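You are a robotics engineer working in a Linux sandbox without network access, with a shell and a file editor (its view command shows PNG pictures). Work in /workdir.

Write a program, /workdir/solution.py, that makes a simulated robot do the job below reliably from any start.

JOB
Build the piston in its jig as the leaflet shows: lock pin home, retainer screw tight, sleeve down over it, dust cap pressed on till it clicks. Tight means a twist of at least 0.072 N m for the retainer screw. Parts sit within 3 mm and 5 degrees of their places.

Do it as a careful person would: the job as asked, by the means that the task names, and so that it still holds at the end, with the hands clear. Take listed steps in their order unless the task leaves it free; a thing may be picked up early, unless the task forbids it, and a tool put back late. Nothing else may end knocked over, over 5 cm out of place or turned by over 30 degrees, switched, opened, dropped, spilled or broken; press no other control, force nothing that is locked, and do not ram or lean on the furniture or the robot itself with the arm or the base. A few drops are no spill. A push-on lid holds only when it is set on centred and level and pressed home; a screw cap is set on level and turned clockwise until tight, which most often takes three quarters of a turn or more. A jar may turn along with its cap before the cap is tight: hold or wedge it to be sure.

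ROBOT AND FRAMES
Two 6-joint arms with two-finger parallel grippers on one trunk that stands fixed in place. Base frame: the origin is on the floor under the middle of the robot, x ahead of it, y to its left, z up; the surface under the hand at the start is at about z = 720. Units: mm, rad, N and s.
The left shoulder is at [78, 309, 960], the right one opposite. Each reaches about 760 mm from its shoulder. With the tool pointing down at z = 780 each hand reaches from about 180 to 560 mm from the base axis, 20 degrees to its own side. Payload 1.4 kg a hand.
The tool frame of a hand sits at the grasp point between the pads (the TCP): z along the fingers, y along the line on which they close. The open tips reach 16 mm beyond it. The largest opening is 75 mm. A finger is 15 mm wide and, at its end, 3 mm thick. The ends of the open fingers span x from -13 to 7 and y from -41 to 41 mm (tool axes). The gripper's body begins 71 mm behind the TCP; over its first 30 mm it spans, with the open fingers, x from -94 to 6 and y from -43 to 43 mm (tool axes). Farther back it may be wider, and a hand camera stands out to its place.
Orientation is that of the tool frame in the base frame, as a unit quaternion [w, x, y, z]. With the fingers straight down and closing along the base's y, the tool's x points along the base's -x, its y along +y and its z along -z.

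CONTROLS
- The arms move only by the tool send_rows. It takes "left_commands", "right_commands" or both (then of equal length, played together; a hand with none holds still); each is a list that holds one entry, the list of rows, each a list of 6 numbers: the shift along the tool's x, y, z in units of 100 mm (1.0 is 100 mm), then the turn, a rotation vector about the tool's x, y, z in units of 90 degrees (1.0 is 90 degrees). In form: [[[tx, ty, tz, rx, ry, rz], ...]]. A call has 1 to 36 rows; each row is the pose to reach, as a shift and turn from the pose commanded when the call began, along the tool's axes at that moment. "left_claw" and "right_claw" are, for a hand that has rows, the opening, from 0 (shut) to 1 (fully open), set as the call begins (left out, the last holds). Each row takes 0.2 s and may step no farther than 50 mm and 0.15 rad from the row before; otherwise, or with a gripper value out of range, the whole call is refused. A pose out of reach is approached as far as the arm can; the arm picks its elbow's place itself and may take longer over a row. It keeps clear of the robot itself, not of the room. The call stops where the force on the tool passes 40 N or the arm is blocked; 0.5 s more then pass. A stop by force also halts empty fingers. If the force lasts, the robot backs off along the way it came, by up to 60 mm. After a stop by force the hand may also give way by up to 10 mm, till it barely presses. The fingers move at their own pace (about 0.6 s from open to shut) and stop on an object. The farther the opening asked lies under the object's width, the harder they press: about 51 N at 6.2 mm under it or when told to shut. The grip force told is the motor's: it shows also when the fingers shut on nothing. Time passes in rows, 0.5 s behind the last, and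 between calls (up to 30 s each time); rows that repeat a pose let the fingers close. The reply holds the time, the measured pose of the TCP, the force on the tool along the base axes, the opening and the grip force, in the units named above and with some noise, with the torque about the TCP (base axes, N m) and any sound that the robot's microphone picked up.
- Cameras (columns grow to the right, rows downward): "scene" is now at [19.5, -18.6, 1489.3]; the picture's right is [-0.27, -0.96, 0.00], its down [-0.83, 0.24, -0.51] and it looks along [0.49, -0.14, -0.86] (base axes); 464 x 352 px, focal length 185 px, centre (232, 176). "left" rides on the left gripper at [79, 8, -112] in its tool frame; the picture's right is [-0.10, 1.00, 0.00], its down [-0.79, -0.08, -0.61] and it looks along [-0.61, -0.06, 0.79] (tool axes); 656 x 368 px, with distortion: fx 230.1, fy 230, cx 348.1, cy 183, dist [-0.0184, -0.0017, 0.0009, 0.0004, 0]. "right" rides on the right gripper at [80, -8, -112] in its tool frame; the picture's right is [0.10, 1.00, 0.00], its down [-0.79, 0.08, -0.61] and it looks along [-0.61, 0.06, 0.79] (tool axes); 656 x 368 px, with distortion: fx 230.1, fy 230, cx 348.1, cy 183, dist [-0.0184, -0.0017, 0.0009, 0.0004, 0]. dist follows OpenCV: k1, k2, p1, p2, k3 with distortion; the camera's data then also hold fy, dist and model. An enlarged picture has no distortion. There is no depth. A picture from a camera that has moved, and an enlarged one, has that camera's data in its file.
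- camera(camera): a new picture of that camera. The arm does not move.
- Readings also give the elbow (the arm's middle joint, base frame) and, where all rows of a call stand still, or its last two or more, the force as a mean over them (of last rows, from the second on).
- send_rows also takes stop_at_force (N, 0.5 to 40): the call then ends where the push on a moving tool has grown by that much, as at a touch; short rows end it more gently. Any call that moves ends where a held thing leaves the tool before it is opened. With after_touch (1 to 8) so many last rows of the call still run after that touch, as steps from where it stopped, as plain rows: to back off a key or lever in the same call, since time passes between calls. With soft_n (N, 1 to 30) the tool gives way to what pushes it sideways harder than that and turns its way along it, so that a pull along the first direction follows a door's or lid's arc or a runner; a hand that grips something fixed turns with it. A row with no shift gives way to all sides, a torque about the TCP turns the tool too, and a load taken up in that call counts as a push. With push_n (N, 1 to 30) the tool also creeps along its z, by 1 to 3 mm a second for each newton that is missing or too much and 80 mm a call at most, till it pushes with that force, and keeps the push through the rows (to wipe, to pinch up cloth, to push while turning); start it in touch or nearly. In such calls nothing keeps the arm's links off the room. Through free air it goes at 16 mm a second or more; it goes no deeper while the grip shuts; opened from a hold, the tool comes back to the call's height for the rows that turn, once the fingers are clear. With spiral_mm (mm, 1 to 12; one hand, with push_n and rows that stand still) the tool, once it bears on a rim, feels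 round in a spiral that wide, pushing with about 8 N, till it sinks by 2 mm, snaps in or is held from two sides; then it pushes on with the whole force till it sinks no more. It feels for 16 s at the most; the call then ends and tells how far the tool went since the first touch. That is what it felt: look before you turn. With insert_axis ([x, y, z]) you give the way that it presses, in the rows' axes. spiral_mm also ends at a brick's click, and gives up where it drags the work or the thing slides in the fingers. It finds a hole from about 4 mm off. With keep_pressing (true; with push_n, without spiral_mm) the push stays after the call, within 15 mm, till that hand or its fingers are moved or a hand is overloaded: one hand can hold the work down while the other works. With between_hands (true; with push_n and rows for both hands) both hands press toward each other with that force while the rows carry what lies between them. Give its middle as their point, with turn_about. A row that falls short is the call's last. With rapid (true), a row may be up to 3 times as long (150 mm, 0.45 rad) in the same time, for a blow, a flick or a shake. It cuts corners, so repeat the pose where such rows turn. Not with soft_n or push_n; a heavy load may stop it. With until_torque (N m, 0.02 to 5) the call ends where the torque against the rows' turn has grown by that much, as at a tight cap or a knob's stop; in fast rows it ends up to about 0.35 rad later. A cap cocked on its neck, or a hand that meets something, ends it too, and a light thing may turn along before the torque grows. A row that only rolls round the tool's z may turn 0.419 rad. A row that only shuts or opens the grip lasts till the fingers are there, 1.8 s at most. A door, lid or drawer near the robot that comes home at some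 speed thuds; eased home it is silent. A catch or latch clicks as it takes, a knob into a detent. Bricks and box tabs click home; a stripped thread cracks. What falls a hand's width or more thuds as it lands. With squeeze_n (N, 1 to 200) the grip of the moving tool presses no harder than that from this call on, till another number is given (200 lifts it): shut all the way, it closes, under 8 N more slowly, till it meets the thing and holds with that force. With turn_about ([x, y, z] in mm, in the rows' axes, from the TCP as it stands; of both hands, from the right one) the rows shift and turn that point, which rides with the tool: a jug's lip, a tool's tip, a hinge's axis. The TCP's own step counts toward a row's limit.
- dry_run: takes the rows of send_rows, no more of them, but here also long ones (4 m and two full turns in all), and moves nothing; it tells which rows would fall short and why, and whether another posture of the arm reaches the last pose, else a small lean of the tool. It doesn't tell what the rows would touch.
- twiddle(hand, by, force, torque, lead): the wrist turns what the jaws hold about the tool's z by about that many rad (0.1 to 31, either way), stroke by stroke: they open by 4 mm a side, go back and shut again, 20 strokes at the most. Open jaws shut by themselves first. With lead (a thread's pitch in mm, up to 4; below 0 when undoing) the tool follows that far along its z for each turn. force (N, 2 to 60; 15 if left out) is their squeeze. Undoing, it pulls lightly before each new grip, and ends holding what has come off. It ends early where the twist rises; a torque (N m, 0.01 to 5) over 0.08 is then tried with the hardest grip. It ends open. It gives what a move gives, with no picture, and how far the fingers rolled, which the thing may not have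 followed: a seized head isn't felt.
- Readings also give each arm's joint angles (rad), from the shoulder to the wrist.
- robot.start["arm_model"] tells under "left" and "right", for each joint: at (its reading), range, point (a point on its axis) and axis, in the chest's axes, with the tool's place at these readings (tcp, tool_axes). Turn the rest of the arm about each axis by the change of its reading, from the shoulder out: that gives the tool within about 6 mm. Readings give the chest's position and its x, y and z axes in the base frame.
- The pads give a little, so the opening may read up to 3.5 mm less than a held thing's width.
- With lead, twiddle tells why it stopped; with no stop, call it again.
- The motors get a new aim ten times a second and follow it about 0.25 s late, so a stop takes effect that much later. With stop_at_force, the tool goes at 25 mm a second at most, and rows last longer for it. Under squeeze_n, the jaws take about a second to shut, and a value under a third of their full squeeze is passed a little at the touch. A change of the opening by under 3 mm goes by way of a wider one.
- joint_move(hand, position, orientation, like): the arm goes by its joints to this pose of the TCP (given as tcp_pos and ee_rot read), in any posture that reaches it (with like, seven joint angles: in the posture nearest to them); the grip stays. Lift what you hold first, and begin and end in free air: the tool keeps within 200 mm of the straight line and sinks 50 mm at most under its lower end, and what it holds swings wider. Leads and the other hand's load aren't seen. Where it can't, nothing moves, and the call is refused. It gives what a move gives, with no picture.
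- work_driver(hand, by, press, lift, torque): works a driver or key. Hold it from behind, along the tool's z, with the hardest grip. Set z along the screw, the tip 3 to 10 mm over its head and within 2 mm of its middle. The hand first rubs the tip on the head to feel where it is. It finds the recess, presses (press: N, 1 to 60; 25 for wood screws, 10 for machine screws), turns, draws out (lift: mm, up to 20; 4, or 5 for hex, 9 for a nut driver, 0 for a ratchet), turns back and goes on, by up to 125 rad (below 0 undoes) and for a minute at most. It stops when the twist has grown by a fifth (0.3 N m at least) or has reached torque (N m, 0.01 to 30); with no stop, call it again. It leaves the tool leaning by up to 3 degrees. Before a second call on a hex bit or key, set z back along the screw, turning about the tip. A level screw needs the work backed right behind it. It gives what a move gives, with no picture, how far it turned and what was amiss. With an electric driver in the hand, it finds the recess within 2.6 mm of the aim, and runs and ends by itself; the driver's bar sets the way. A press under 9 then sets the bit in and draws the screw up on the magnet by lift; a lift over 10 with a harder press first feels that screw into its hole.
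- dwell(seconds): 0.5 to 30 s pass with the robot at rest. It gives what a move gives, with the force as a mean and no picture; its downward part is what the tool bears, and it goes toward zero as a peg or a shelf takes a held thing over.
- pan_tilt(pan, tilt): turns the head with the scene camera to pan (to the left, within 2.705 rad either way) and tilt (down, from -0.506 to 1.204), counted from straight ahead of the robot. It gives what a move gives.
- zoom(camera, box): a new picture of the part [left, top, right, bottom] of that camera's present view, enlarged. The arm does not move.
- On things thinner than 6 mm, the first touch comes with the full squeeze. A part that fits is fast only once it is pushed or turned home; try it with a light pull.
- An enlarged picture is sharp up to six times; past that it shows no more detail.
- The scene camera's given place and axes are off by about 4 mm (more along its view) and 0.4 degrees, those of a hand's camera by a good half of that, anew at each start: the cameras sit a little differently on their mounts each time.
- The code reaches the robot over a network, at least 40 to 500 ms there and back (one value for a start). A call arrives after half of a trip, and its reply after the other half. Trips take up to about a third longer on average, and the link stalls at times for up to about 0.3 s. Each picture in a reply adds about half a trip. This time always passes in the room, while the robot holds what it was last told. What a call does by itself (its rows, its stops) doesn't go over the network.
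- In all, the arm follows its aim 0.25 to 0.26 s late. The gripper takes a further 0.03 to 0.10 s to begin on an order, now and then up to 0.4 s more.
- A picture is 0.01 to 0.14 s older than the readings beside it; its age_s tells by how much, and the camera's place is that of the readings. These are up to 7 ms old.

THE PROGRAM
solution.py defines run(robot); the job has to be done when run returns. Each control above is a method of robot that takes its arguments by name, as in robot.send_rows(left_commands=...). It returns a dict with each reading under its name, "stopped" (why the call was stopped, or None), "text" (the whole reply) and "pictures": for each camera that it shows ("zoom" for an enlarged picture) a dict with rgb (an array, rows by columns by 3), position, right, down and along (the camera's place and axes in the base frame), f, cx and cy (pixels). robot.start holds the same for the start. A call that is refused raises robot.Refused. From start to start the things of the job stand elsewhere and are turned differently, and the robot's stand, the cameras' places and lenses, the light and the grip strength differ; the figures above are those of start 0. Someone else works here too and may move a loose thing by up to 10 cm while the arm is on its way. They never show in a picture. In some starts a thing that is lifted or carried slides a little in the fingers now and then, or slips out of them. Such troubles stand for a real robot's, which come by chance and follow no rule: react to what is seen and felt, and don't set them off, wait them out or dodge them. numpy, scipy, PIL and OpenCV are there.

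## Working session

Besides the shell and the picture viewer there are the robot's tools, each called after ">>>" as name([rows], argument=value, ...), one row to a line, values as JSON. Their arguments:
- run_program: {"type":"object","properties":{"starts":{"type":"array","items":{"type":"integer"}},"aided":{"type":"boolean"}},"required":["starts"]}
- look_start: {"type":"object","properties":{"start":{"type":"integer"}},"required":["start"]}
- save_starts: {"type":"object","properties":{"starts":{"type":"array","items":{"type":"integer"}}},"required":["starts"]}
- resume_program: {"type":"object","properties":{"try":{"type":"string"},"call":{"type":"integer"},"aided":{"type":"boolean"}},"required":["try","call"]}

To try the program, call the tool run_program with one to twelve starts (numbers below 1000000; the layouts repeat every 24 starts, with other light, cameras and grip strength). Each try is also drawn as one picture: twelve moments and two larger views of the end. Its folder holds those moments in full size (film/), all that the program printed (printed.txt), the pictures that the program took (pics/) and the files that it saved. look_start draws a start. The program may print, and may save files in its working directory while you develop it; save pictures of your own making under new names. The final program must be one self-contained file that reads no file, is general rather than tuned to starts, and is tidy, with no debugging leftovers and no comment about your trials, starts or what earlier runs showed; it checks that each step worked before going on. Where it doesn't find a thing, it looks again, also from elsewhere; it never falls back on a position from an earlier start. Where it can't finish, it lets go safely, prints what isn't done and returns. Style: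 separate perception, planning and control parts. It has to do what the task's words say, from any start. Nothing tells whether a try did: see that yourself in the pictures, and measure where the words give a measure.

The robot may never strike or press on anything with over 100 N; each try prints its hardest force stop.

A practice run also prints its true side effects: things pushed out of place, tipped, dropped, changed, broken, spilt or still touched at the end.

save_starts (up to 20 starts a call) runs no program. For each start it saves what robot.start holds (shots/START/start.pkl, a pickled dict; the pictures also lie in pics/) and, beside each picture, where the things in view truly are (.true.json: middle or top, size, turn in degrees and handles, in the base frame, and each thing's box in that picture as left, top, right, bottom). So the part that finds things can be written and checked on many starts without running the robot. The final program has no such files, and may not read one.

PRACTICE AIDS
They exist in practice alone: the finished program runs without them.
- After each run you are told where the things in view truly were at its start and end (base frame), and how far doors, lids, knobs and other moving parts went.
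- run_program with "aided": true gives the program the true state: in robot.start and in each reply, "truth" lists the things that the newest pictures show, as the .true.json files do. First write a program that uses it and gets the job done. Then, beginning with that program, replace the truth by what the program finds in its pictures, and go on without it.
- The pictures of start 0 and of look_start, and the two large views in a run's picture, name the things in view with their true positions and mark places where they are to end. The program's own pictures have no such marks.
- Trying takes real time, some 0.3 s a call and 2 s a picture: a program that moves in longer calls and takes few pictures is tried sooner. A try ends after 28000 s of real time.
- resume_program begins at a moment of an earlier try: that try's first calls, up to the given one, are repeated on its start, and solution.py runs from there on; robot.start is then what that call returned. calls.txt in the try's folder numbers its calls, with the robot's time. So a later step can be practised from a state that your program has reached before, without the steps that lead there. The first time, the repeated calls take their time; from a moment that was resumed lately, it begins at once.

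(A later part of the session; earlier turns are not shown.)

>>> run_program(starts=[124,125,126,127,128,129,130,131,132,133,134,135])

```text
start 124: the program ran to its end; ended at 1660 s after 857 calls; force stops 0; side effects: none; picture: runs/040_start124/film.png
truly, at the start (base frame, mm): piston rod middle [714.0, 178.0, 741.0], turned -143.0 degrees; lock pin middle [397.0, -10.0, 729.0], turned -172.0 degrees; cup seal middle [416.0, -287.0, 745.0], turned -97.0 degrees; cup retainer middle [407.0, -366.0, 745.0], turned -97.0 degrees; flanged sleeve middle [473.0, 316.0, 746.0], turned -46.0 degrees; retainer screw middle [522.0, -408.0, 728.0], turned 131.0 degrees; dust cap middle [468.0, 115.0, 730.0], turned 26.0 degrees; white seal board middle [413.0, -312.0, 733.0], turned -97.0 degrees; electric cross screwdriver middle [599.0, -350.0, 879.0], turned -90.0 degrees; piston fork middle [580.0, 100.0, 758.0], turned -90.0 degrees; way bar (green end pushed in: it drives in; red: o middle [594.0, -350.0, 828.0], slid to 5.0 (shut -5.0, open 5.0); electric cross screwdriver shaft middle [600.0, -350.0, 775.0], turned to -0.0 degrees (shut 0.0, open 360.0)
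truly, at the end (base frame, mm): piston rod middle [520.0, -100.0, 773.0], turned -91.0 degrees; lock pin middle [504.0, -100.0, 753.0], turned -91.0 degrees; cup seal middle [519.0, -100.0, 810.0], turned -77.0 degrees; cup retainer middle [519.0, -100.0, 813.0], turned -58.0 degrees; flanged sleeve middle [519.0, -100.0, 804.0], turned -83.0 degrees; retainer screw middle [520.0, -100.0, 813.0], turned 47.0 degrees; dust cap middle [519.0, -100.0, 835.0], turned 0.0 degrees; white seal board middle [413.0, -312.0, 733.0], turned -97.0 degrees; electric cross screwdriver middle [599.0, -350.0, 879.0], turned -90.0 degrees; way bar (green end pushed in: it drives in; red: o middle [594.0, -350.0, 828.0], slid to 5.0 (shut -5.0, open 5.0); electric cross screwdriver shaft middle [600.0, -350.0, 775.0], turned to -0.0 degrees (shut 0.0, open 360.0)
truly, parts that move: way bar (green end pushed in: it drives in; red: o slides from -5 (shut) to 5 (open) mm: 5 at the start, 5 to 5 on the way, 5 at the end; electric cross screwdriver shaft turns from 0 (shut) to 360 (open) degrees: -0 at the start, -0 to -0 on the way, -0 at the end
The piston is built.

start 125: the program ran to its end; ended at 1341 s after 685 calls; force stops 0; side effects: none; picture: runs/040_start125/film.png
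truly, at the start (base frame, mm): piston rod middle [572.0, -141.0, 741.0], turned -155.0 degrees; lock pin middle [378.0, -38.0, 731.0], turned -34.0 degrees; cup seal middle [424.0, -391.0, 745.0], turned -67.0 degrees; cup retainer middle [455.0, -465.0, 745.0], turned -67.0 degrees; flanged sleeve middle [395.0, 120.0, 746.0], turned 153.0 degrees; retainer screw middle [301.0, -193.0, 728.0], turned 20.0 degrees; dust cap middle [573.0, 170.0, 730.0], turned -87.0 degrees; piston fork middle [530.0, 50.0, 758.0], turned -90.0 degrees; electric cross screwdriver middle [549.0, -400.0, 879.0], turned -90.0 degrees; way bar (green end pushed in: it drives in; red: o middle [544.0, -400.0, 828.0], slid to 5.0 (shut -5.0, open 5.0); white seal board middle [434.0, -414.0, 733.0], turned -67.0 degrees; electric cross screwdriver shaft middle [550.0, -400.0, 775.0], turned to -0.0 degrees (shut 0.0, open 360.0)
truly, at the end (base frame, mm): piston rod middle [471.0, -150.0, 773.0], turned 90.0 degrees; lock pin middle [455.0, -150.0, 753.0], turned -91.0 degrees; cup seal middle [470.0, -150.0, 810.0], turned -18.0 degrees; cup retainer middle [470.0, -150.0, 813.0], turned 41.0 degrees; flanged sleeve middle [470.0, -149.0, 804.0], turned 137.0 degrees; retainer screw middle [471.0, -150.0, 813.0], turned -101.0 degrees; dust cap middle [470.0, -149.0, 835.0], turned -123.0 degrees; electric cross screwdriver middle [549.0, -400.0, 879.0], turned -90.0 degrees; white seal board middle [434.0, -414.0, 733.0], turned -67.0 degrees; way bar (green end pushed in: it drives in; red: o middle [544.0, -400.0, 828.0], slid to 5.0 (shut -5.0, open 5.0); electric cross screwdriver shaft middle [550.0, -400.0, 775.0], turned to -0.0 degrees (shut 0.0, open 360.0)
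truly, parts that move: way bar (green end pushed in: it drives in; red: o slides from -5 (shut) to 5 (open) mm: 5 at the start, 5 to 5 on the way, 5 at the end; electric cross screwdriver shaft turns from 0 (shut) to 360 (open) degrees: -0 at the start, -0 to -0 on the way, -0 at the end
pin: the pin slipped out of the fingers
The piston is built.

start 126: the program ran to its end; ended at 1493 s after 719 calls; force stops 0; side effects: none; picture: runs/040_start126/film.png
truly, at the start (base frame, mm): piston rod middle [519.0, -216.0, 741.0], turned -5.0 degrees; lock pin middle [343.0, -70.0, 729.0], turned 22.0 degrees; cup seal middle [295.0, -239.0, 745.0], turned -87.0 degrees; cup retainer middle [300.0, -319.0, 745.0], turned -87.0 degrees; flanged sleeve middle [327.0, 184.0, 746.0], turned -169.0 degrees; dust cap middle [570.0, 197.0, 730.0], turned -14.0 degrees; white seal board middle [297.0, -264.0, 733.0], turned -87.0 degrees; electric cross screwdriver middle [549.0, -350.0, 879.0], turned -90.0 degrees; way bar (green end pushed in: it drives in; red: o middle [544.0, -350.0, 828.0], slid to 5.0 (shut -5.0, open 5.0); electric cross screwdriver shaft middle [550.0, -350.0, 775.0], turned to -0.0 degrees (shut 0.0, open 360.0); piston fork middle [530.0, 100.0, 758.0], turned -90.0 degrees
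truly, at the end (base frame, mm): piston rod middle [470.0, -100.0, 773.0], turned -91.0 degrees; lock pin middle [455.0, -100.0, 753.0], turned -91.0 degrees; cup seal middle [470.0, -101.0, 810.0], turned -126.0 degrees; flanged sleeve middle [470.0, -101.0, 804.0], turned 159.0 degrees; dust cap middle [470.0, -101.0, 835.0], turned -27.0 degrees; white seal board middle [297.0, -264.0, 733.0], turned -87.0 degrees; electric cross screwdriver middle [549.0, -350.0, 879.0], turned -90.0 degrees; way bar (green end pushed in: it drives in; red: o middle [544.0, -350.0, 828.0], slid to 5.0 (shut -5.0, open 5.0); electric cross screwdriver shaft middle [550.0, -350.0, 775.0], turned to -0.0 degrees (shut 0.0, open 360.0)
truly, parts that move: way bar (green end pushed in: it drives in; red: o slides from -5 (shut) to 5 (open) mm: 5 at the start, 5 to 5 on the way, 5 at the end; electric cross screwdriver shaft turns from 0 (shut) to 360 (open) degrees: -0 at the start, -0 to -0 on the way, -0 at the end
The piston is built.

start 127: the program ran to its end; ended at 1462 s after 730 calls; force stops 0; side effects: none; picture: runs/040_start127/film.png
truly, at the start (base frame, mm): piston rod middle [502.0, 196.0, 741.0], turned -1.0 degrees; lock pin middle [640.0, -88.0, 729.0], turned -47.0 degrees; cup seal middle [429.0, -375.0, 745.0], turned -117.0 degrees; cup retainer middle [392.0, -446.0, 745.0], turned -117.0 degrees; flanged sleeve middle [395.0, -154.0, 746.0], turned -60.0 degrees; retainer screw middle [459.0, -54.0, 728.0], turned 104.0 degrees; dust cap middle [295.0, 48.0, 730.0], turned -81.0 degrees; white seal board middle [417.0, -398.0, 733.0], turned -117.0 degrees
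truly, at the end (base frame, mm): piston rod middle [520.0, -150.0, 773.0], turned -91.0 degrees; lock pin middle [505.0, -150.0, 753.0], turned -90.0 degrees; flanged sleeve middle [519.0, -150.0, 804.0], turned -58.0 degrees; retainer screw middle [520.0, -150.0, 813.0], turned 19.0 degrees; dust cap middle [519.0, -150.0, 835.0], turned -130.0 degrees; white seal board middle [417.0, -398.0, 733.0], turned -117.0 degrees; electric cross screwdriver middle [599.0, -400.0, 879.0], turned -90.0 degrees; way bar (green end pushed in: it drives in; red: o middle [594.0, -400.0, 828.0], slid to 5.0 (shut -5.0, open 5.0); electric cross screwdriver shaft middle [600.0, -400.0, 775.0], turned to -0.0 degrees (shut 0.0, open 360.0)
truly, parts that move: way bar (green end pushed in: it drives in; red: o slides from -5 (shut) to 5 (open) mm: 5 at the start, 5 to 5 on the way, 5 at the end; electric cross screwdriver shaft turns from 0 (shut) to 360 (open) degrees: -0 at the start, -0 to -0 on the way, -0 at the end
The piston is built.

start 128: the program ran to its end; ended at 1645 s after 778 calls; force stops 0; side effects: none; picture: runs/040_start128/film.png
truly, at the start (base frame, mm): piston rod middle [411.0, -120.0, 741.0], turned 59.0 degrees; lock pin middle [279.0, 3.0, 729.0], turned -142.0 degrees; cup seal middle [491.0, -382.0, 745.0], turned -104.0 degrees; cup retainer middle [471.0, -460.0, 745.0], turned -104.0 degrees; flanged sleeve middle [607.0, -59.0, 746.0], turned -84.0 degrees; dust cap middle [344.0, 227.0, 730.0], turned 65.0 degrees; white seal board middle [484.0, -407.0, 733.0], turned -104.0 degrees; piston fork middle [580.0, 50.0, 758.0], turned -90.0 degrees; electric cross screwdriver middle [599.0, -400.0, 879.0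], turned -90.0 degrees; way bar (green end pushed in: it drives in; red: o middle [594.0, -400.0, 828.0], slid to 5.0 (shut -5.0, open 5.0); electric cross screwdriver shaft middle [600.0, -400.0, 775.0], turned to -0.0 degrees (shut 0.0, open 360.0)
truly, at the end (base frame, mm): piston rod middle [520.0, -150.0, 773.0], turned -90.0 degrees; lock pin middle [503.0, -150.0, 753.0], turned -89.0 degrees; cup seal middle [519.0, -151.0, 810.0], turned -46.0 degrees; cup retainer middle [520.0, -150.0, 813.0], turned -55.0 degrees; flanged sleeve middle [520.0, -151.0, 804.0], turned -53.0 degrees; dust cap middle [520.0, -151.0, 836.0], turned 37.0 degrees; white seal board middle [484.0, -407.0, 733.0], turned -104.0 degrees; electric cross screwdriver middle [599.0, -400.0, 879.0], turned -90.0 degrees; way bar (green end pushed in: it drives in; red: o middle [594.0, -400.0, 828.0], slid to 5.0 (shut -5.0, open 5.0); electric cross screwdriver shaft middle [600.0, -400.0, 775.0], turned to -0.0 degrees (shut 0.0, open 360.0)
truly, parts that move: way bar (green end pushed in: it drives in; red: o slides from -5 (shut) to 5 (open) mm: 5 at the start, 5 to 5 on the way, 5 at the end; electric cross screwdriver shaft turns from 0 (shut) to 360 (open) degrees: -0 at the start, -0 to -0 on the way, -0 at the end
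pin: the pin slipped out of the fingers
The piston is built.

start 129: the program ran to its end; ended at 1597 s after 759 calls; force stops 0; side effects: none; picture: runs/040_start129/film.png
truly, at the start (base frame, mm): piston rod middle [288.0, -153.0, 741.0], turned -171.0 degrees; lock pin middle [618.0, -252.0, 729.0], turned 0.0 degrees; cup seal middle [397.0, -331.0, 745.0], turned -123.0 degrees; cup retainer middle [353.0, -398.0, 745.0], turned -123.0 degrees; flanged sleeve middle [476.0, 73.0, 746.0], turned -77.0 degrees; retainer screw middle [406.0, -43.0, 728.0], turned 14.0 degrees; dust cap middle [622.0, 143.0, 730.0], turned 71.0 degrees; white seal board middle [383.0, -352.0, 733.0], turned -123.0 degrees; electric cross screwdriver middle [599.0, -400.0, 879.0], turned -90.0 degrees; way bar (green end pushed in: it drives in; red: o middle [594.0, -400.0, 828.0], slid to 5.0 (shut -5.0, open 5.0); electric cross screwdriver shaft middle [600.0, -400.0, 775.0], turned to -0.0 degrees (shut 0.0, open 360.0)
truly, at the end (base frame, mm): piston rod middle [520.0, -149.0, 773.0], turned 88.0 degrees; lock pin middle [505.0, -149.0, 753.0], turned 89.0 degrees; cup seal middle [520.0, -149.0, 810.0], turned -116.0 degrees; cup retainer middle [519.0, -149.0, 813.0], turned -42.0 degrees; flanged sleeve middle [520.0, -149.0, 804.0], turned -78.0 degrees; retainer screw middle [520.0, -149.0, 813.0], turned -111.0 degrees; dust cap middle [520.0, -149.0, 835.0], turned 43.0 degrees; white seal board middle [383.0, -352.0, 733.0], turned -123.0 degrees; electric cross screwdriver middle [599.0, -400.0, 879.0], turned -90.0 degrees; way bar (green end pushed in: it drives in; red: o middle [594.0, -400.0, 828.0], slid to 5.0 (shut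 -5.0, open 5.0); electric cross screwdriver shaft middle [600.0, -400.0, 775.0], turned to -0.0 degrees (shut 0.0, open 360.0)
truly, parts that move: way bar (green end pushed in: it drives in; red: o slides from -5 (shut) to 5 (open) mm: 5 at the start, 5 to 5 on the way, 5 at the end; electric cross screwdriver shaft turns from 0 (shut) to 360 (open) degrees: -0 at the start, -0 to -0 on the way, -0 at the end
pin: the fingers did not shut on the pin as they should
The piston is built.

start 130: the program ran to its end; ended at 1641 s after 736 calls; force stops 0; side effects: none; picture: runs/040_start130/film.png
truly, at the start (base frame, mm): piston rod middle [246.0, 124.0, 741.0], turned -7.0 degrees; lock pin middle [568.0, -62.0, 729.0], turned -8.0 degrees; cup seal middle [399.0, -215.0, 745.0], turned -108.0 degrees; cup retainer middle [373.0, -291.0, 745.0], turned -108.0 degrees; flanged sleeve middle [363.0, 294.0, 746.0], turned -127.0 degrees; retainer screw middle [511.0, -74.0, 728.0], turned 126.0 degrees; dust cap middle [646.0, 360.0, 730.0], turned 134.0 degrees; piston fork middle [530.0, 200.0, 758.0], turned -90.0 degrees; white seal board middle [391.0, -239.0, 733.0], turned -108.0 degrees; electric cross screwdriver middle [549.0, -250.0, 879.0], turned -90.0 degrees; way bar (green end pushed in: it drives in; red: o middle [544.0, -250.0, 828.0], slid to 5.0 (shut -5.0, open 5.0); electric cross screwdriver shaft middle [550.0, -250.0, 775.0], turned to -0.0 degrees (shut 0.0, open 360.0)
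truly, at the end (base frame, mm): piston rod middle [470.0, 1.0, 773.0], turned -92.0 degrees; lock pin middle [455.0, 1.0, 753.0], turned -90.0 degrees; cup seal middle [470.0, 1.0, 810.0], turned -80.0 degrees; cup retainer middle [469.0, 0.0, 813.0], turned -94.0 degrees; flanged sleeve middle [469.0, 1.0, 804.0], turned -169.0 degrees; dust cap middle [470.0, 1.0, 836.0], turned 91.0 degrees; white seal board middle [391.0, -239.0, 733.0], turned -108.0 degrees; electric cross screwdriver middle [549.0, -250.0, 879.0], turned -90.0 degrees; way bar (green end pushed in: it drives in; red: o middle [544.0, -250.0, 828.0], slid to 5.0 (shut -5.0, open 5.0); electric cross screwdriver shaft middle [550.0, -250.0, 775.0], turned to -0.0 degrees (shut 0.0, open 360.0); piston fork middle [530.0, 200.0, 758.0], turned -90.0 degrees
truly, parts that move: way bar (green end pushed in: it drives in; red: o slides from -5 (shut) to 5 (open) mm: 5 at the start, 5 to 5 on the way, 5 at the end; electric cross screwdriver shaft turns from 0 (shut) to 360 (open) degrees: -0 at the start, -0 to -0 on the way, -0 at the end
The piston is built.

start 131: the program ran to its end; ended at 1747 s after 898 calls; force stops 0; side effects: none; picture: runs/040_start131/film.png
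truly, at the start (base frame, mm): piston rod middle [577.0, 287.0, 741.0], turned 178.0 degrees; lock pin middle [588.0, -103.0, 729.0], turned 20.0 degrees; cup seal middle [438.0, -317.0, 745.0], turned -54.0 degrees; cup retainer middle [485.0, -382.0, 745.0], turned -54.0 degrees; flanged sleeve middle [541.0, 208.0, 746.0], turned -81.0 degrees; retainer screw middle [484.0, -209.0, 728.0], turned -90.0 degrees; dust cap middle [361.0, 222.0, 730.0], turned 54.0 degrees; white seal board middle [453.0, -338.0, 733.0], turned -54.0 degrees; electric cross screwdriver middle [599.0, -350.0, 879.0], turned -90.0 degrees; way bar (green end pushed in: it drives in; red: o middle [594.0, -350.0, 828.0], slid to 5.0 (shut -5.0, open 5.0); electric cross screwdriver shaft middle [600.0, -350.0, 775.0], turned to -0.0 degrees (shut 0.0, open 360.0)
truly, at the end (base frame, mm): lock pin middle [505.0, -99.0, 753.0], turned 90.0 degrees; cup seal middle [520.0, -100.0, 810.0], turned -73.0 degrees; flanged sleeve middle [520.0, -99.0, 804.0], turned -138.0 degrees; retainer screw middle [520.0, -100.0, 813.0], turned 115.0 degrees; dust cap middle [520.0, -99.0, 835.0], turned 18.0 degrees; white seal board middle [453.0, -338.0, 733.0], turned -54.0 degrees; electric cross screwdriver middle [599.0, -350.0, 879.0], turned -90.0 degrees; way bar (green end pushed in: it drives in; red: o middle [594.0, -350.0, 828.0], slid to 5.0 (shut -5.0, open 5.0); electric cross screwdriver shaft middle [600.0, -350.0, 775.0], turned to -0.0 degrees (shut 0.0, open 360.0)
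truly, parts that move: way bar (green end pushed in: it drives in; red: o slides from -5 (shut) to 5 (open) mm: 5 at the start, 5 to 5 on the way, 5 at the end; electric cross screwdriver shaft turns from 0 (shut) to 360 (open) degrees: -0 at the start, -0 to -0 on the way, -0 at the end
rod: the rod slipped out of the fingers
rod: the rod slipped out of the fingers
pin: the right arm cannot reach there
pin: the pin slipped out of the fingers
The piston is built.

start 132: the program ran to its end; ended at 1366 s after 682 calls; force stops 0; side effects: none; picture: runs/040_start132/film.png
truly, at the start (base frame, mm): piston rod middle [545.0, -10.0, 744.0], turned -73.0 degrees; lock pin middle [628.0, -152.0, 729.0], turned -11.0 degrees; cup seal middle [383.0, -376.0, 745.0], turned -63.0 degrees; cup retainer middle [420.0, -447.0, 745.0], turned -63.0 degrees; flanged sleeve middle [326.0, -110.0, 746.0], turned 15.0 degrees; retainer screw middle [357.0, -249.0, 728.0], turned -138.0 degrees; dust cap middle [545.0, 176.0, 730.0], turned -134.0 degrees; electric cross screwdriver middle [549.0, -400.0, 879.0], turned -90.0 degrees; way bar (green end pushed in: it drives in; red: o middle [544.0, -400.0, 828.0], slid to 5.0 (shut -5.0, open 5.0); white seal board middle [395.0, -398.0, 733.0], turned -63.0 degrees; electric cross screwdriver shaft middle [550.0, -400.0, 775.0], turned to -0.0 degrees (shut 0.0, open 360.0); piston fork middle [530.0, 50.0, 758.0], turned -90.0 degrees
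truly, at the end (base frame, mm): piston rod middle [470.0, -150.0, 773.0], turned 89.0 degrees; lock pin middle [455.0, -150.0, 753.0], turned -90.0 degrees; flanged sleeve middle [470.0, -150.0, 804.0], turned -17.0 degrees; retainer screw middle [470.0, -150.0, 813.0], turned 131.0 degrees; dust cap middle [470.0, -150.0, 835.0], turned -160.0 degrees; white seal board middle [395.0, -398.0, 733.0], turned -63.0 degrees; electric cross screwdriver middle [549.0, -400.0, 879.0], turned -90.0 degrees; way bar (green end pushed in: it drives in; red: o middle [544.0, -400.0, 828.0], slid to 5.0 (shut -5.0, open 5.0); electric cross screwdriver shaft middle [550.0, -400.0, 775.0], turned to -0.0 degrees (shut 0.0, open 360.0)
truly, parts that move: way bar (green end pushed in: it drives in; red: o slides from -5 (shut) to 5 (open) mm: 5 at the start, 5 to 5 on the way, 5 at the end; electric cross screwdriver shaft turns from 0 (shut) to 360 (open) degrees: -0 at the start, -0 to -0 on the way, -0 at the end
The piston is built.

start 133: the program ran to its end; ended at 1391 s after 676 calls; force stops 0; side effects: none; picture: runs/040_start133/film.png
truly, at the start (base frame, mm): piston rod middle [593.0, -261.0, 741.0], turned -151.0 degrees; lock pin middle [479.0, 113.0, 729.0], turned -9.0 degrees; cup seal middle [351.0, -291.0, 745.0], turned -72.0 degrees; cup retainer middle [375.0, -367.0, 745.0], turned -72.0 degrees; flanged sleeve middle [502.0, 271.0, 746.0], turned -96.0 degrees; retainer screw middle [444.0, -542.0, 728.0], turned 5.0 degrees; dust cap middle [373.0, 124.0, 730.0], turned -114.0 degrees; white seal board middle [358.0, -315.0, 733.0], turned -72.0 degrees; electric cross screwdriver middle [599.0, -400.0, 879.0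], turned -90.0 degrees; way bar (green end pushed in: it drives in; red: o middle [594.0, -400.0, 828.0], slid to 5.0 (shut -5.0, open 5.0); piston fork middle [580.0, 50.0, 758.0], turned -90.0 degrees; electric cross screwdriver shaft middle [600.0, -400.0, 775.0], turned to -0.0 degrees (shut 0.0, open 360.0)
truly, at the end (base frame, mm): piston rod middle [521.0, -150.0, 773.0], turned 90.0 degrees; lock pin middle [505.0, -150.0, 753.0], turned -91.0 degrees; cup seal middle [520.0, -150.0, 810.0], turned -79.0 degrees; cup retainer middle [520.0, -150.0, 813.0], turned -49.0 degrees; flanged sleeve middle [520.0, -150.0, 804.0], turned -128.0 degrees; retainer screw middle [521.0, -150.0, 813.0], turned -17.0 degrees; dust cap middle [520.0, -150.0, 835.0], turned -147.0 degrees; white seal board middle [358.0, -315.0, 733.0], turned -72.0 degrees; electric cross screwdriver middle [599.0, -400.0, 879.0], turned -90.0 degrees; way bar (green end pushed in: it drives in; red: o middle [594.0, -400.0, 828.0], slid to 5.0 (shut -5.0, open 5.0); electric cross screwdriver shaft middle [600.0, -400.0, 775.0], turned to -0.0 degrees (shut 0.0, open 360.0)
truly, parts that move: way bar (green end pushed in: it drives in; red: o slides from -5 (shut) to 5 (open) mm: 5 at the start, 5 to 5 on the way, 5 at the end; electric cross screwdriver shaft turns from 0 (shut) to 360 (open) degrees: -0 at the start, -0 to -0 on the way, -0 at the end
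The piston is built.

start 134: the program ran to its end; ended at 1593 s after 685 calls; force stops 0; side effects: none; picture: runs/040_start134/film.png
truly, at the start (base frame, mm): piston rod middle [342.0, -149.0, 741.0], turned -17.0 degrees; lock pin middle [412.0, -52.0, 729.0], turned -168.0 degrees; cup seal middle [447.0, -332.0, 745.0], turned -92.0 degrees; cup retainer middle [445.0, -412.0, 745.0], turned -92.0 degrees; flanged sleeve middle [330.0, 203.0, 746.0], turned 15.0 degrees; dust cap middle [539.0, 285.0, 730.0], turned 124.0 degrees; piston fork middle [580.0, 100.0, 758.0], turned -90.0 degrees; white seal board middle [447.0, -357.0, 733.0], turned -92.0 degrees; electric cross screwdriver middle [599.0, -350.0, 879.0], turned -90.0 degrees; way bar (green end pushed in: it drives in; red: o middle [594.0, -350.0, 828.0], slid to 5.0 (shut -5.0, open 5.0); electric cross screwdriver shaft middle [600.0, -350.0, 775.0], turned to -0.0 degrees (shut 0.0, open 360.0)
truly, at the end (base frame, mm): piston rod middle [520.0, -100.0, 773.0], turned 88.0 degrees; lock pin middle [505.0, -99.0, 753.0], turned -90.0 degrees; cup seal middle [520.0, -100.0, 810.0], turned -69.0 degrees; cup retainer middle [520.0, -100.0, 813.0], turned -39.0 degrees; flanged sleeve middle [520.0, -99.0, 804.0], turned -31.0 degrees; dust cap middle [520.0, -99.0, 835.0], turned 90.0 degrees; white seal board middle [447.0, -357.0, 733.0], turned -92.0 degrees; electric cross screwdriver middle [599.0, -350.0, 879.0], turned -90.0 degrees; way bar (green end pushed in: it drives in; red: o middle [594.0, -350.0, 828.0], slid to 5.0 (shut -5.0, open 5.0); electric cross screwdriver shaft middle [600.0, -350.0, 775.0], turned to -0.0 degrees (shut 0.0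, open 360.0)
truly, parts that move: way bar (green end pushed in: it drives in; red: o slides from -5 (shut) to 5 (open) mm: 5 at the start, 5 to 5 on the way, 5 at the end; electric cross screwdriver shaft turns from 0 (shut) to 360 (open) degrees: -0 at the start, -0 to -0 on the way, -0 at the end
The piston is built.

start 135: the program ran to its end; ended at 1245 s after 640 calls; force stops 0; side effects: none; picture: runs/040_start135/film.png
truly, at the start (base frame, mm): piston rod middle [395.0, 160.0, 741.0], turned 127.0 degrees; lock pin middle [537.0, 15.0, 729.0], turned -67.0 degrees; cup seal middle [324.0, -283.0, 745.0], turned -61.0 degrees; cup retainer middle [363.0, -353.0, 745.0], turned -61.0 degrees; flanged sleeve middle [470.0, -215.0, 746.0], turned -6.0 degrees; retainer screw middle [482.0, -475.0, 728.0], turned -15.0 degrees; dust cap middle [651.0, 166.0, 730.0], turned 38.0 degrees; white seal board middle [336.0, -305.0, 733.0], turned -61.0 degrees; electric cross screwdriver middle [549.0, -350.0, 879.0], turned -90.0 degrees; way bar (green end pushed in: it drives in; red: o middle [544.0, -350.0, 828.0], slid to 5.0 (shut -5.0, open 5.0); electric cross screwdriver shaft middle [550.0, -350.0, 775.0], turned to -0.0 degrees (shut 0.0, open 360.0); piston fork middle [530.0, 100.0, 758.0], turned -90.0 degrees
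truly, at the end (base frame, mm): piston rod middle [470.0, -100.0, 773.0], turned 88.0 degrees; lock pin middle [455.0, -100.0, 753.0], turned -90.0 degrees; flanged sleeve middle [469.0, -99.0, 804.0], turned 15.0 degrees; dust cap middle [469.0, -99.0, 836.0], turned 15.0 degrees; white seal board middle [336.0, -305.0, 733.0], turned -61.0 degrees; electric cross screwdriver middle [549.0, -350.0, 879.0], turned -90.0 degrees; way bar (green end pushed in: it drives in; red: o middle [544.0, -350.0, 828.0], slid to 5.0 (shut -5.0, open 5.0); electric cross screwdriver shaft middle [550.0, -350.0, 775.0], turned to -0.0 degrees (shut 0.0, open 360.0)
truly, parts that move: way bar (green end pushed in: it drives in; red: o slides from -5 (shut) to 5 (open) mm: 5 at the start, 5 to 5 on the way, 5 at the end; electric cross screwdriver shaft turns from 0 (shut) to 360 (open) degrees: -0 at the start, -0 to -0 on the way, -0 at the end
The piston is built.
```

View /workdir/runs/040_start128/film.png

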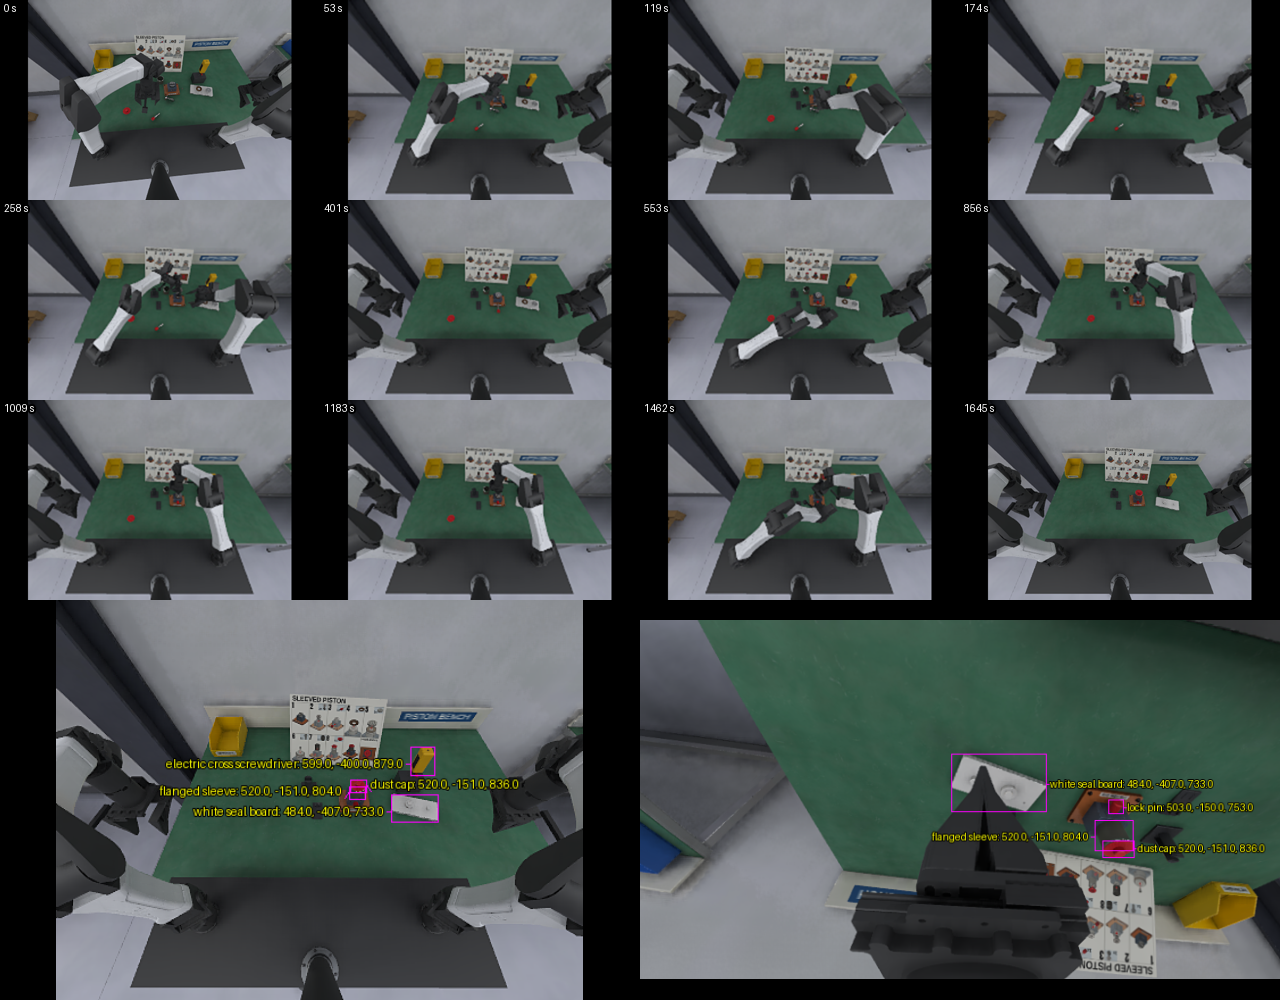

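```bash
cd /workdir; cat src/23_parts.py; ls runs/040_start128; ls runs/040_start128/pics | wc -l
```

```text
PLATES = 11.5


class Kind:
    """What is known beforehand of a thing: its shape, its telling colour and the ways it can lie.

    It is laid out in one of its rests, and a fall may leave it in one of its upsets. A flat thing that has come to lie
    upside down tips upright when it is let go in the pose toppling.
    """

    def __init__(self, shape, colour, rests=(HERE,), upsets=(), turns=1, least=0.3, flat=False):
        self.shape, self.colour, self.rests, self.upsets, self.turns, self.least = shape, colour, rests, upsets, turns, least
        self.middle = (shape.skin.min(0) + shape.skin.max(0)) / 2
        self.radius = norm(shape.skin - self.middle, axis=1).max()
        on_table = [rest for rest in [*rests, *upsets] if self.lowest(rest) < 2]
        self.stable = on_table[:2 + len(upsets)]
        self.fallen = [*rests, *upsets, *(shift(PLATES * Z) @ rest for rest in on_table)]
        self.toppling = [shift(51.5 * Z) @ spin(Y, 74 * DEG) @ shift(-self.middle)] * flat

    def lowest(self, T):
        return place(T, self.shape.skin)[..., 2].min(-1)

    def lying(self, rest, spot, headings):
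        """Poses of the thing in that rest, with its middle over the spot."""
        middle = place(rest, self.middle) * [1, 1, 0]
        return shift([spot[0], spot[1], TABLE]) @ spin(Z, np.asarray(headings, float)) @ shift(-middle) @ rest

    def headings(self, rest):
        """The headings that have to be tried to find it in that rest; turns is its symmetry, 0 for a round thing."""
        if abs(rest[2, 2]) < 0.99:
            return np.arange(48) * np.pi / 24
        return np.arange(-180, 180, 8 * self.turns) * DEG / self.turns if self.turns else np.zeros(1)


def on_side(height, rise, roll=0.0):
    return shift(height * Z) @ spin(Y, (90 - rise) * DEG) @ spin(Z, roll * DEG)


def upside_down(height):
    return shift(height * Z) @ DOWN


KINDS = {
    "jig": Kind(jig_shape(), "orange", least=0.4),
    "stand": Kind(stand_shape(), "dark", turns=2),
    "driver": Kind(driver_shape(), "yellow", [shift(18 * Z)], turns=2, least=0.2),
    "board": Kind(board_shape(), "white", turns=2),
    "fork": Kind(fork_shape(), "dark", turns=4),
    "rest": Kind(rest_shape(), "dark", turns=2),
    "cap": Kind(cap_shape(), "red", upsets=[upside_down(19)], turns=0, flat=True),
    "sleeve": Kind(sleeve_shape(), "dark", upsets=[on_side(27.8, 2.1), upside_down(52.2)], turns=0, least=0.22),
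    "seal": Kind(seal_shape(), "brown", [shift(22 * Z), HERE], [upside_down(6.9)], turns=0, flat=True),
    "retainer": Kind(retainer_shape(), "grey", [shift(21 * Z), HERE], [upside_down(7.8)], turns=0, flat=True),
    "pin": Kind(pin_shape(), "red", [on_side(11.2, -6)], turns=0, least=0.2),
    "rod": Kind(rod_shape(), "metal", [on_side(23.5, 4.5, 90), on_side(22.8, 15), on_side(23.2, 9, 45),
                                       on_side(23.2, 9, -45)], turns=2, least=0.2),
    "screw": Kind(screw_shape(), "metal", [shift(11.7 * Z)], [on_side(4.35, 10)], turns=0, least=0.15),
}


CORNERS = np.array([[-5.8, 0, 16], [6.6, 0, 16]])


def by_corner(low, tilts=range(-20, 51, 5), depth=6.2):
    """Grasps from above on an upright round thing, with the fingers' lowest corner at the height low."""
    tilts = np.array(tilts) * DEG
    aside = np.maximum(0.5, depth * (1 - abs(tilts) / (45 * DEG))) * np.where(tilts < 0, 1, -1)
    corner = CORNERS[(tilts >= 0).astype(int)]
    return shift(np.outer(aside, X) + low * Z) @ leaning(0, tilts) @ shift(-corner)


def when_upset(name, height, low, headings=(0,), depth=6.2):
    """Grasps from above on a round thing that lies upset, over a height of its own axis and turned from that axis."""
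    upset = KINDS[name].upsets[0]
    grasps = np.vstack([spin(Z, heading * DEG) @ by_corner(low, range(-35, 51, 5), depth) for heading in headings])
    return inv(upset) @ shift(place(upset, height * Z) * [1, 1, 0]) @ grasps


def by_pad(height, pad, tilts):
    """Grasps that put a point of the pads on the thing's axis at that height."""
    return shift(height * Z) @ leaning(0, np.array(tilts) * DEG) @ shift(-np.array(pad, float))


def by_ends(height, away):
    """Grasps with the jaws along the thing's axis and the fingertips so far away from it."""
    return shift(height * Z) @ spin(X, np.array([-90, 90]) * DEG) @ shift([-0.4, 0, -16 - away])


def by_tips(height, facing):
    """Poses of shut fingers whose foremost corner bears on the middle of a thing's end."""
    tilt, roll = grid(np.arange(0, 61, 10) * DEG, np.arange(0, 360, 30) * DEG)
    turned = spin(Y, tilt) @ spin(Z, roll)
    corners = np.array(list(itertools.product((-5.3, 6.1), (-2, 2), [16])))
    weights = np.exp(2 * place(turned, corners)[..., 2])
    return shift(height * Z) @ facing @ turned @ shift(-weights @ corners / weights.sum(1, keepdims=True))


class Hold:
    """One way to hold a part: the tool's poses in the part's frame, turned about its axis; alike ones share a key.

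    Across a slim place the jaws may come askew, since they turn the part straight as they shut. Where the fingers
    stand out beyond the part, they have to let go of it early. They may end leeway off their pose, and by so much
    more as grounded says where they reach down to what the part lies on.
    """

    def __init__(self, width, grasps, turns=range(0, 360, 10), round_part=True, seats=True, leeway=3.0, early=0.0,
                 grounded=0.0):
        self.width, self.seats, self.leeway, self.early, self.grounded = width, seats, leeway, early, grounded
        self.slim = width < 15 and not seats
        index, turns = grid(np.arange(len(grasps)), np.array(turns))
        self.grasps = spin(Z, turns * DEG) @ grasps[index]
        self.alike = index * 360 + (0 if round_part else turns % 180)

    def least_alike(self, cost):
        """For each grasp, the least cost among the grasps that differ from it only by the part's symmetry."""
        least = np.empty_like(cost)
        for key in np.unique(self.alike):
            least[..., self.alike == key] = cost[..., self.alike == key].min(-1, keepdims=True)
        return least


class Part:
    """How a thing is held, and how it goes into its seat on the thing named on.

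    tip is the point that goes in first, entry how far before the seat that happens, short how far before the seat
    the fingers let go, tolerance how exactly the tip has to be aimed (mm, degrees), and force how hard it may be pushed.
    ledge is the height over the seat of what lies under the fingertips, back the place of the end that is pushed,
    and home how near to its seat the part has to come.
    """

    def __init__(self, name, holds, on, seat, tip, entry, short=0.0, tolerance=(0.55, 1.4), force=4.0, squeeze=200,
                 ledge=-99.0, back=None, home=1.2):
        self.name, self.holds, self.on, self.seat = name, holds, on, seat
        self.tip, self.entry, self.short, self.tolerance = tip * Z, entry, short, np.multiply(tolerance, [1, DEG])
        self.force, self.squeeze, self.ledge, self.home = force, squeeze, ledge, home
        self.slack = 2.2 + entry / 40
        self.inward = Z if tip > 0 else -Z
        self.shown = (back or 0.0) * Z
        self.push = back and Hold(0.0, by_tips(back, HERE if tip > 0 else DOWN), range(0, 360, 20))

    def before(self, seat, distance):
        return seat @ shift(-distance * self.inward)

    def let_go_at(self, grip):
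        """How far before the seat the fingers have to let go, with the part held like that."""
        return max(self.short, self.ledge + 0.5 - place(inv(grip), CORNERS)[:, 2].min())


ALL_ROUND = range(-180, 180, 10)
SIDEWAYS = [*range(-140, -44, 10), *range(49, 141, 7)]
ROD_HOLDS = [Hold(47.1, by_pad(3.5, (1, 0, 9), [*range(-130, -39, 10), *range(0, 137, 8)]), round_part=False),
             Hold(12.2, by_pad(-46.4, (0, 0, 4), ALL_ROUND), (90, 270), False, False, 4.0),
             Hold(39.2, by_pad(-46.4, (0.5, 0, 11), ALL_ROUND), (0, 180), False, False),
             Hold(7.1, by_ends(3.55, 12), round_part=False, seats=False, leeway=4.5)]
PIN_HOLDS = [Hold(22.5, by_pad(-13.5, (0.5, 0, 10.5), SIDEWAYS)), Hold(23.3, by_ends(-11.65, 5.8), seats=False),
             Hold(10.3, by_pad(16, (0.5, 0, 11.5), SIDEWAYS), seats=False)]
SEAL_HOLDS = [Hold(48.6, by_corner(1.0), leeway=1.7), Hold(48.6, when_upset("seal", 0, 1.5), seats=False, leeway=1.7)]
RETAINER_HOLDS = [Hold(44.2, by_corner(3.9), leeway=1.3), Hold(44.2, when_upset("retainer", 0, 1.5), seats=False, leeway=1.7)]
SCREW_HOLDS = [Hold(8.8, by_corner(-4.5), leeway=1.8, early=1.5),
               Hold(8.8, when_upset("screw", 1.8, 1.0, (0, 180), 8.3), leeway=1.4, early=3.0, grounded=3.0),
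               Hold(4.9, when_upset("screw", -6.8, 0.7, (0, 180)), seats=False, leeway=1.4, grounded=3.0),
               Hold(15.3, when_upset("screw", -3.7, 0.7, (90, 270)), seats=False, leeway=1.4, grounded=3.0)]
SLEEVE_HOLDS = [Hold(59.2, by_corner(38.0)), Hold(56.6, when_upset("sleeve", 27, 18.0, (0, 180)), seats=False)]
CAP_HOLDS = [Hold(21.8, by_corner(9.0), leeway=2.0), Hold(59.8, when_upset("cap", 0, 7.0), seats=False)]
TURNING = by_corner(0.0, range(5, 56, 5), 5.0)
SWEEPING = Hold(0.0, by_tips(0, DOWN), range(0, 360, 30)).grasps
PARTS = {part.name: part for part in (
    Part("rod", ROD_HOLDS, "jig", shift(80 * Z), -66.0, 66.0, short=8.0, tolerance=(0.8, 0.9), force=8, ledge=2.0),
    Part("pin", PIN_HOLDS, "jig", shift([-30.84, 0, 33.5]) @ ALONG_X, 57.0, 57.0, short=22.0, tolerance=(0.65, 1.4),
         force=6, back=-23.3),
    Part("seal", SEAL_HOLDS, "rod", shift(7.0 * Z), 0.0, 4.9, squeeze=25),
    Part("retainer", RETAINER_HOLDS, "seal", shift(2.35 * Z), 0.0, 4.55, squeeze=25, ledge=4.55),
    Part("screw", SCREW_HOLDS, "retainer", shift(7.8 * Z), -11.4, 11.4, short=6.0, tolerance=(0.7, 2.0), squeeze=25,
         ledge=0.0),
    Part("sleeve", SLEEVE_HOLDS, "seal", shift(-29.3 * Z), 0.0, 36.4, tolerance=(0.55, 1.0), force=20),
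    Part("cap", CAP_HOLDS, "sleeve", shift(47.4 * Z), 0.0, 4.8, short=1.0,
         tolerance=(0.65, 1.5), back=19.0, home=2.5),
)}


class Bench:
    """Where the things are believed to be."""

    def __init__(self):
        self.poses = {}
        self.mounted = ["jig"]
        self.shapes = {name: kind.shape for name, kind in KINDS.items()}

    def add(self, name, shape, T):
        self.shapes[name], self.poses[name] = shape, T

    def middle(self, name):
        return place(self.poses[name], KINDS[name].middle)

    def seat(self, part):
        return (self.poses[part.on] if part.on in self.mounted else self.seat(PARTS[part.on])) @ part.seat

    def misfit(self, part):
        """How far a part lies before its seat, how far beside the seat's axis, and how much it leans."""
        if part.name not in self.poses:
            return np.full(3, np.inf)
        T = inv(self.seat(part)) @ self.poses[part.name]
        return np.array([-T[:3, 3] @ part.inward, norm(T[:2, 3]), angle_between(T[:3, 2], Z)])

    def has_entered(self, part):
        return (self.misfit(part) < [part.entry - 1, 4.5, 8 * DEG]).all()

    def is_home(self, part):
        return (abs(self.misfit(part)) < [part.home, 4.0, 4 * DEG]).all()

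    def mount(self, part):
        """Notes that a part sits level in its seat."""
        seat = self.seat(part)
        T = inv(seat) @ self.poses[part.name]
        self.poses[part.name] = seat @ shift(T[:3, 3] * [1, 1, 0]) @ spin(Z, bearing(T[:3, 0]))
        self.mounted.append(part.name)

    def shift_stack(self, way):
        for name, T in self.poses.items():
            if name in PARTS and norm((T - self.poses["jig"])[:2, 3]) < 12:
                self.poses[name] = shift(way) @ T

    def things(self, but=()):
        return [(self.shapes[name], T) for name, T in self.poses.items() if name not in but]

    def prisms(self, but=()):
        return [prism.moved(T) for shape, T in self.things(but) for prism in shape.prisms]

    def gaps(self, name, T):
        """How far a thing at T is from the table, and how far from the nearest other thing."""
        points = place(T, np.vstack([self.shapes[name].skin, self.shapes[name].spots]))
        return points[:, 2].min() - TABLE, min(prism.distance(points).min() for prism in self.prisms([name]))

    def pedestals(self, name):
        """Where a part's pedestal may be, with the board either way round."""
        if name not in PEDESTALS or "board" not in self.poses:
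            return []
        return place(self.poses["board"], np.outer([PEDESTALS[name], -PEDESTALS[name]], X) + 22 * Z)

    def turn_board(self):
        """The board looks alike from both ends; what stands on its pedestals tells them apart."""
        for name, x in PEDESTALS.items():
            if name in self.poses and "board" in self.poses:
                if norm(place(inv(self.poses["board"]), self.poses[name][:3, 3]) - [-x, 0, 22]) < 8:
                    self.poses["board"] = self.poses["board"] @ spin(Z, np.pi)
calls.txt
film
film.png
pics
printed.txt
solution.py
676
```

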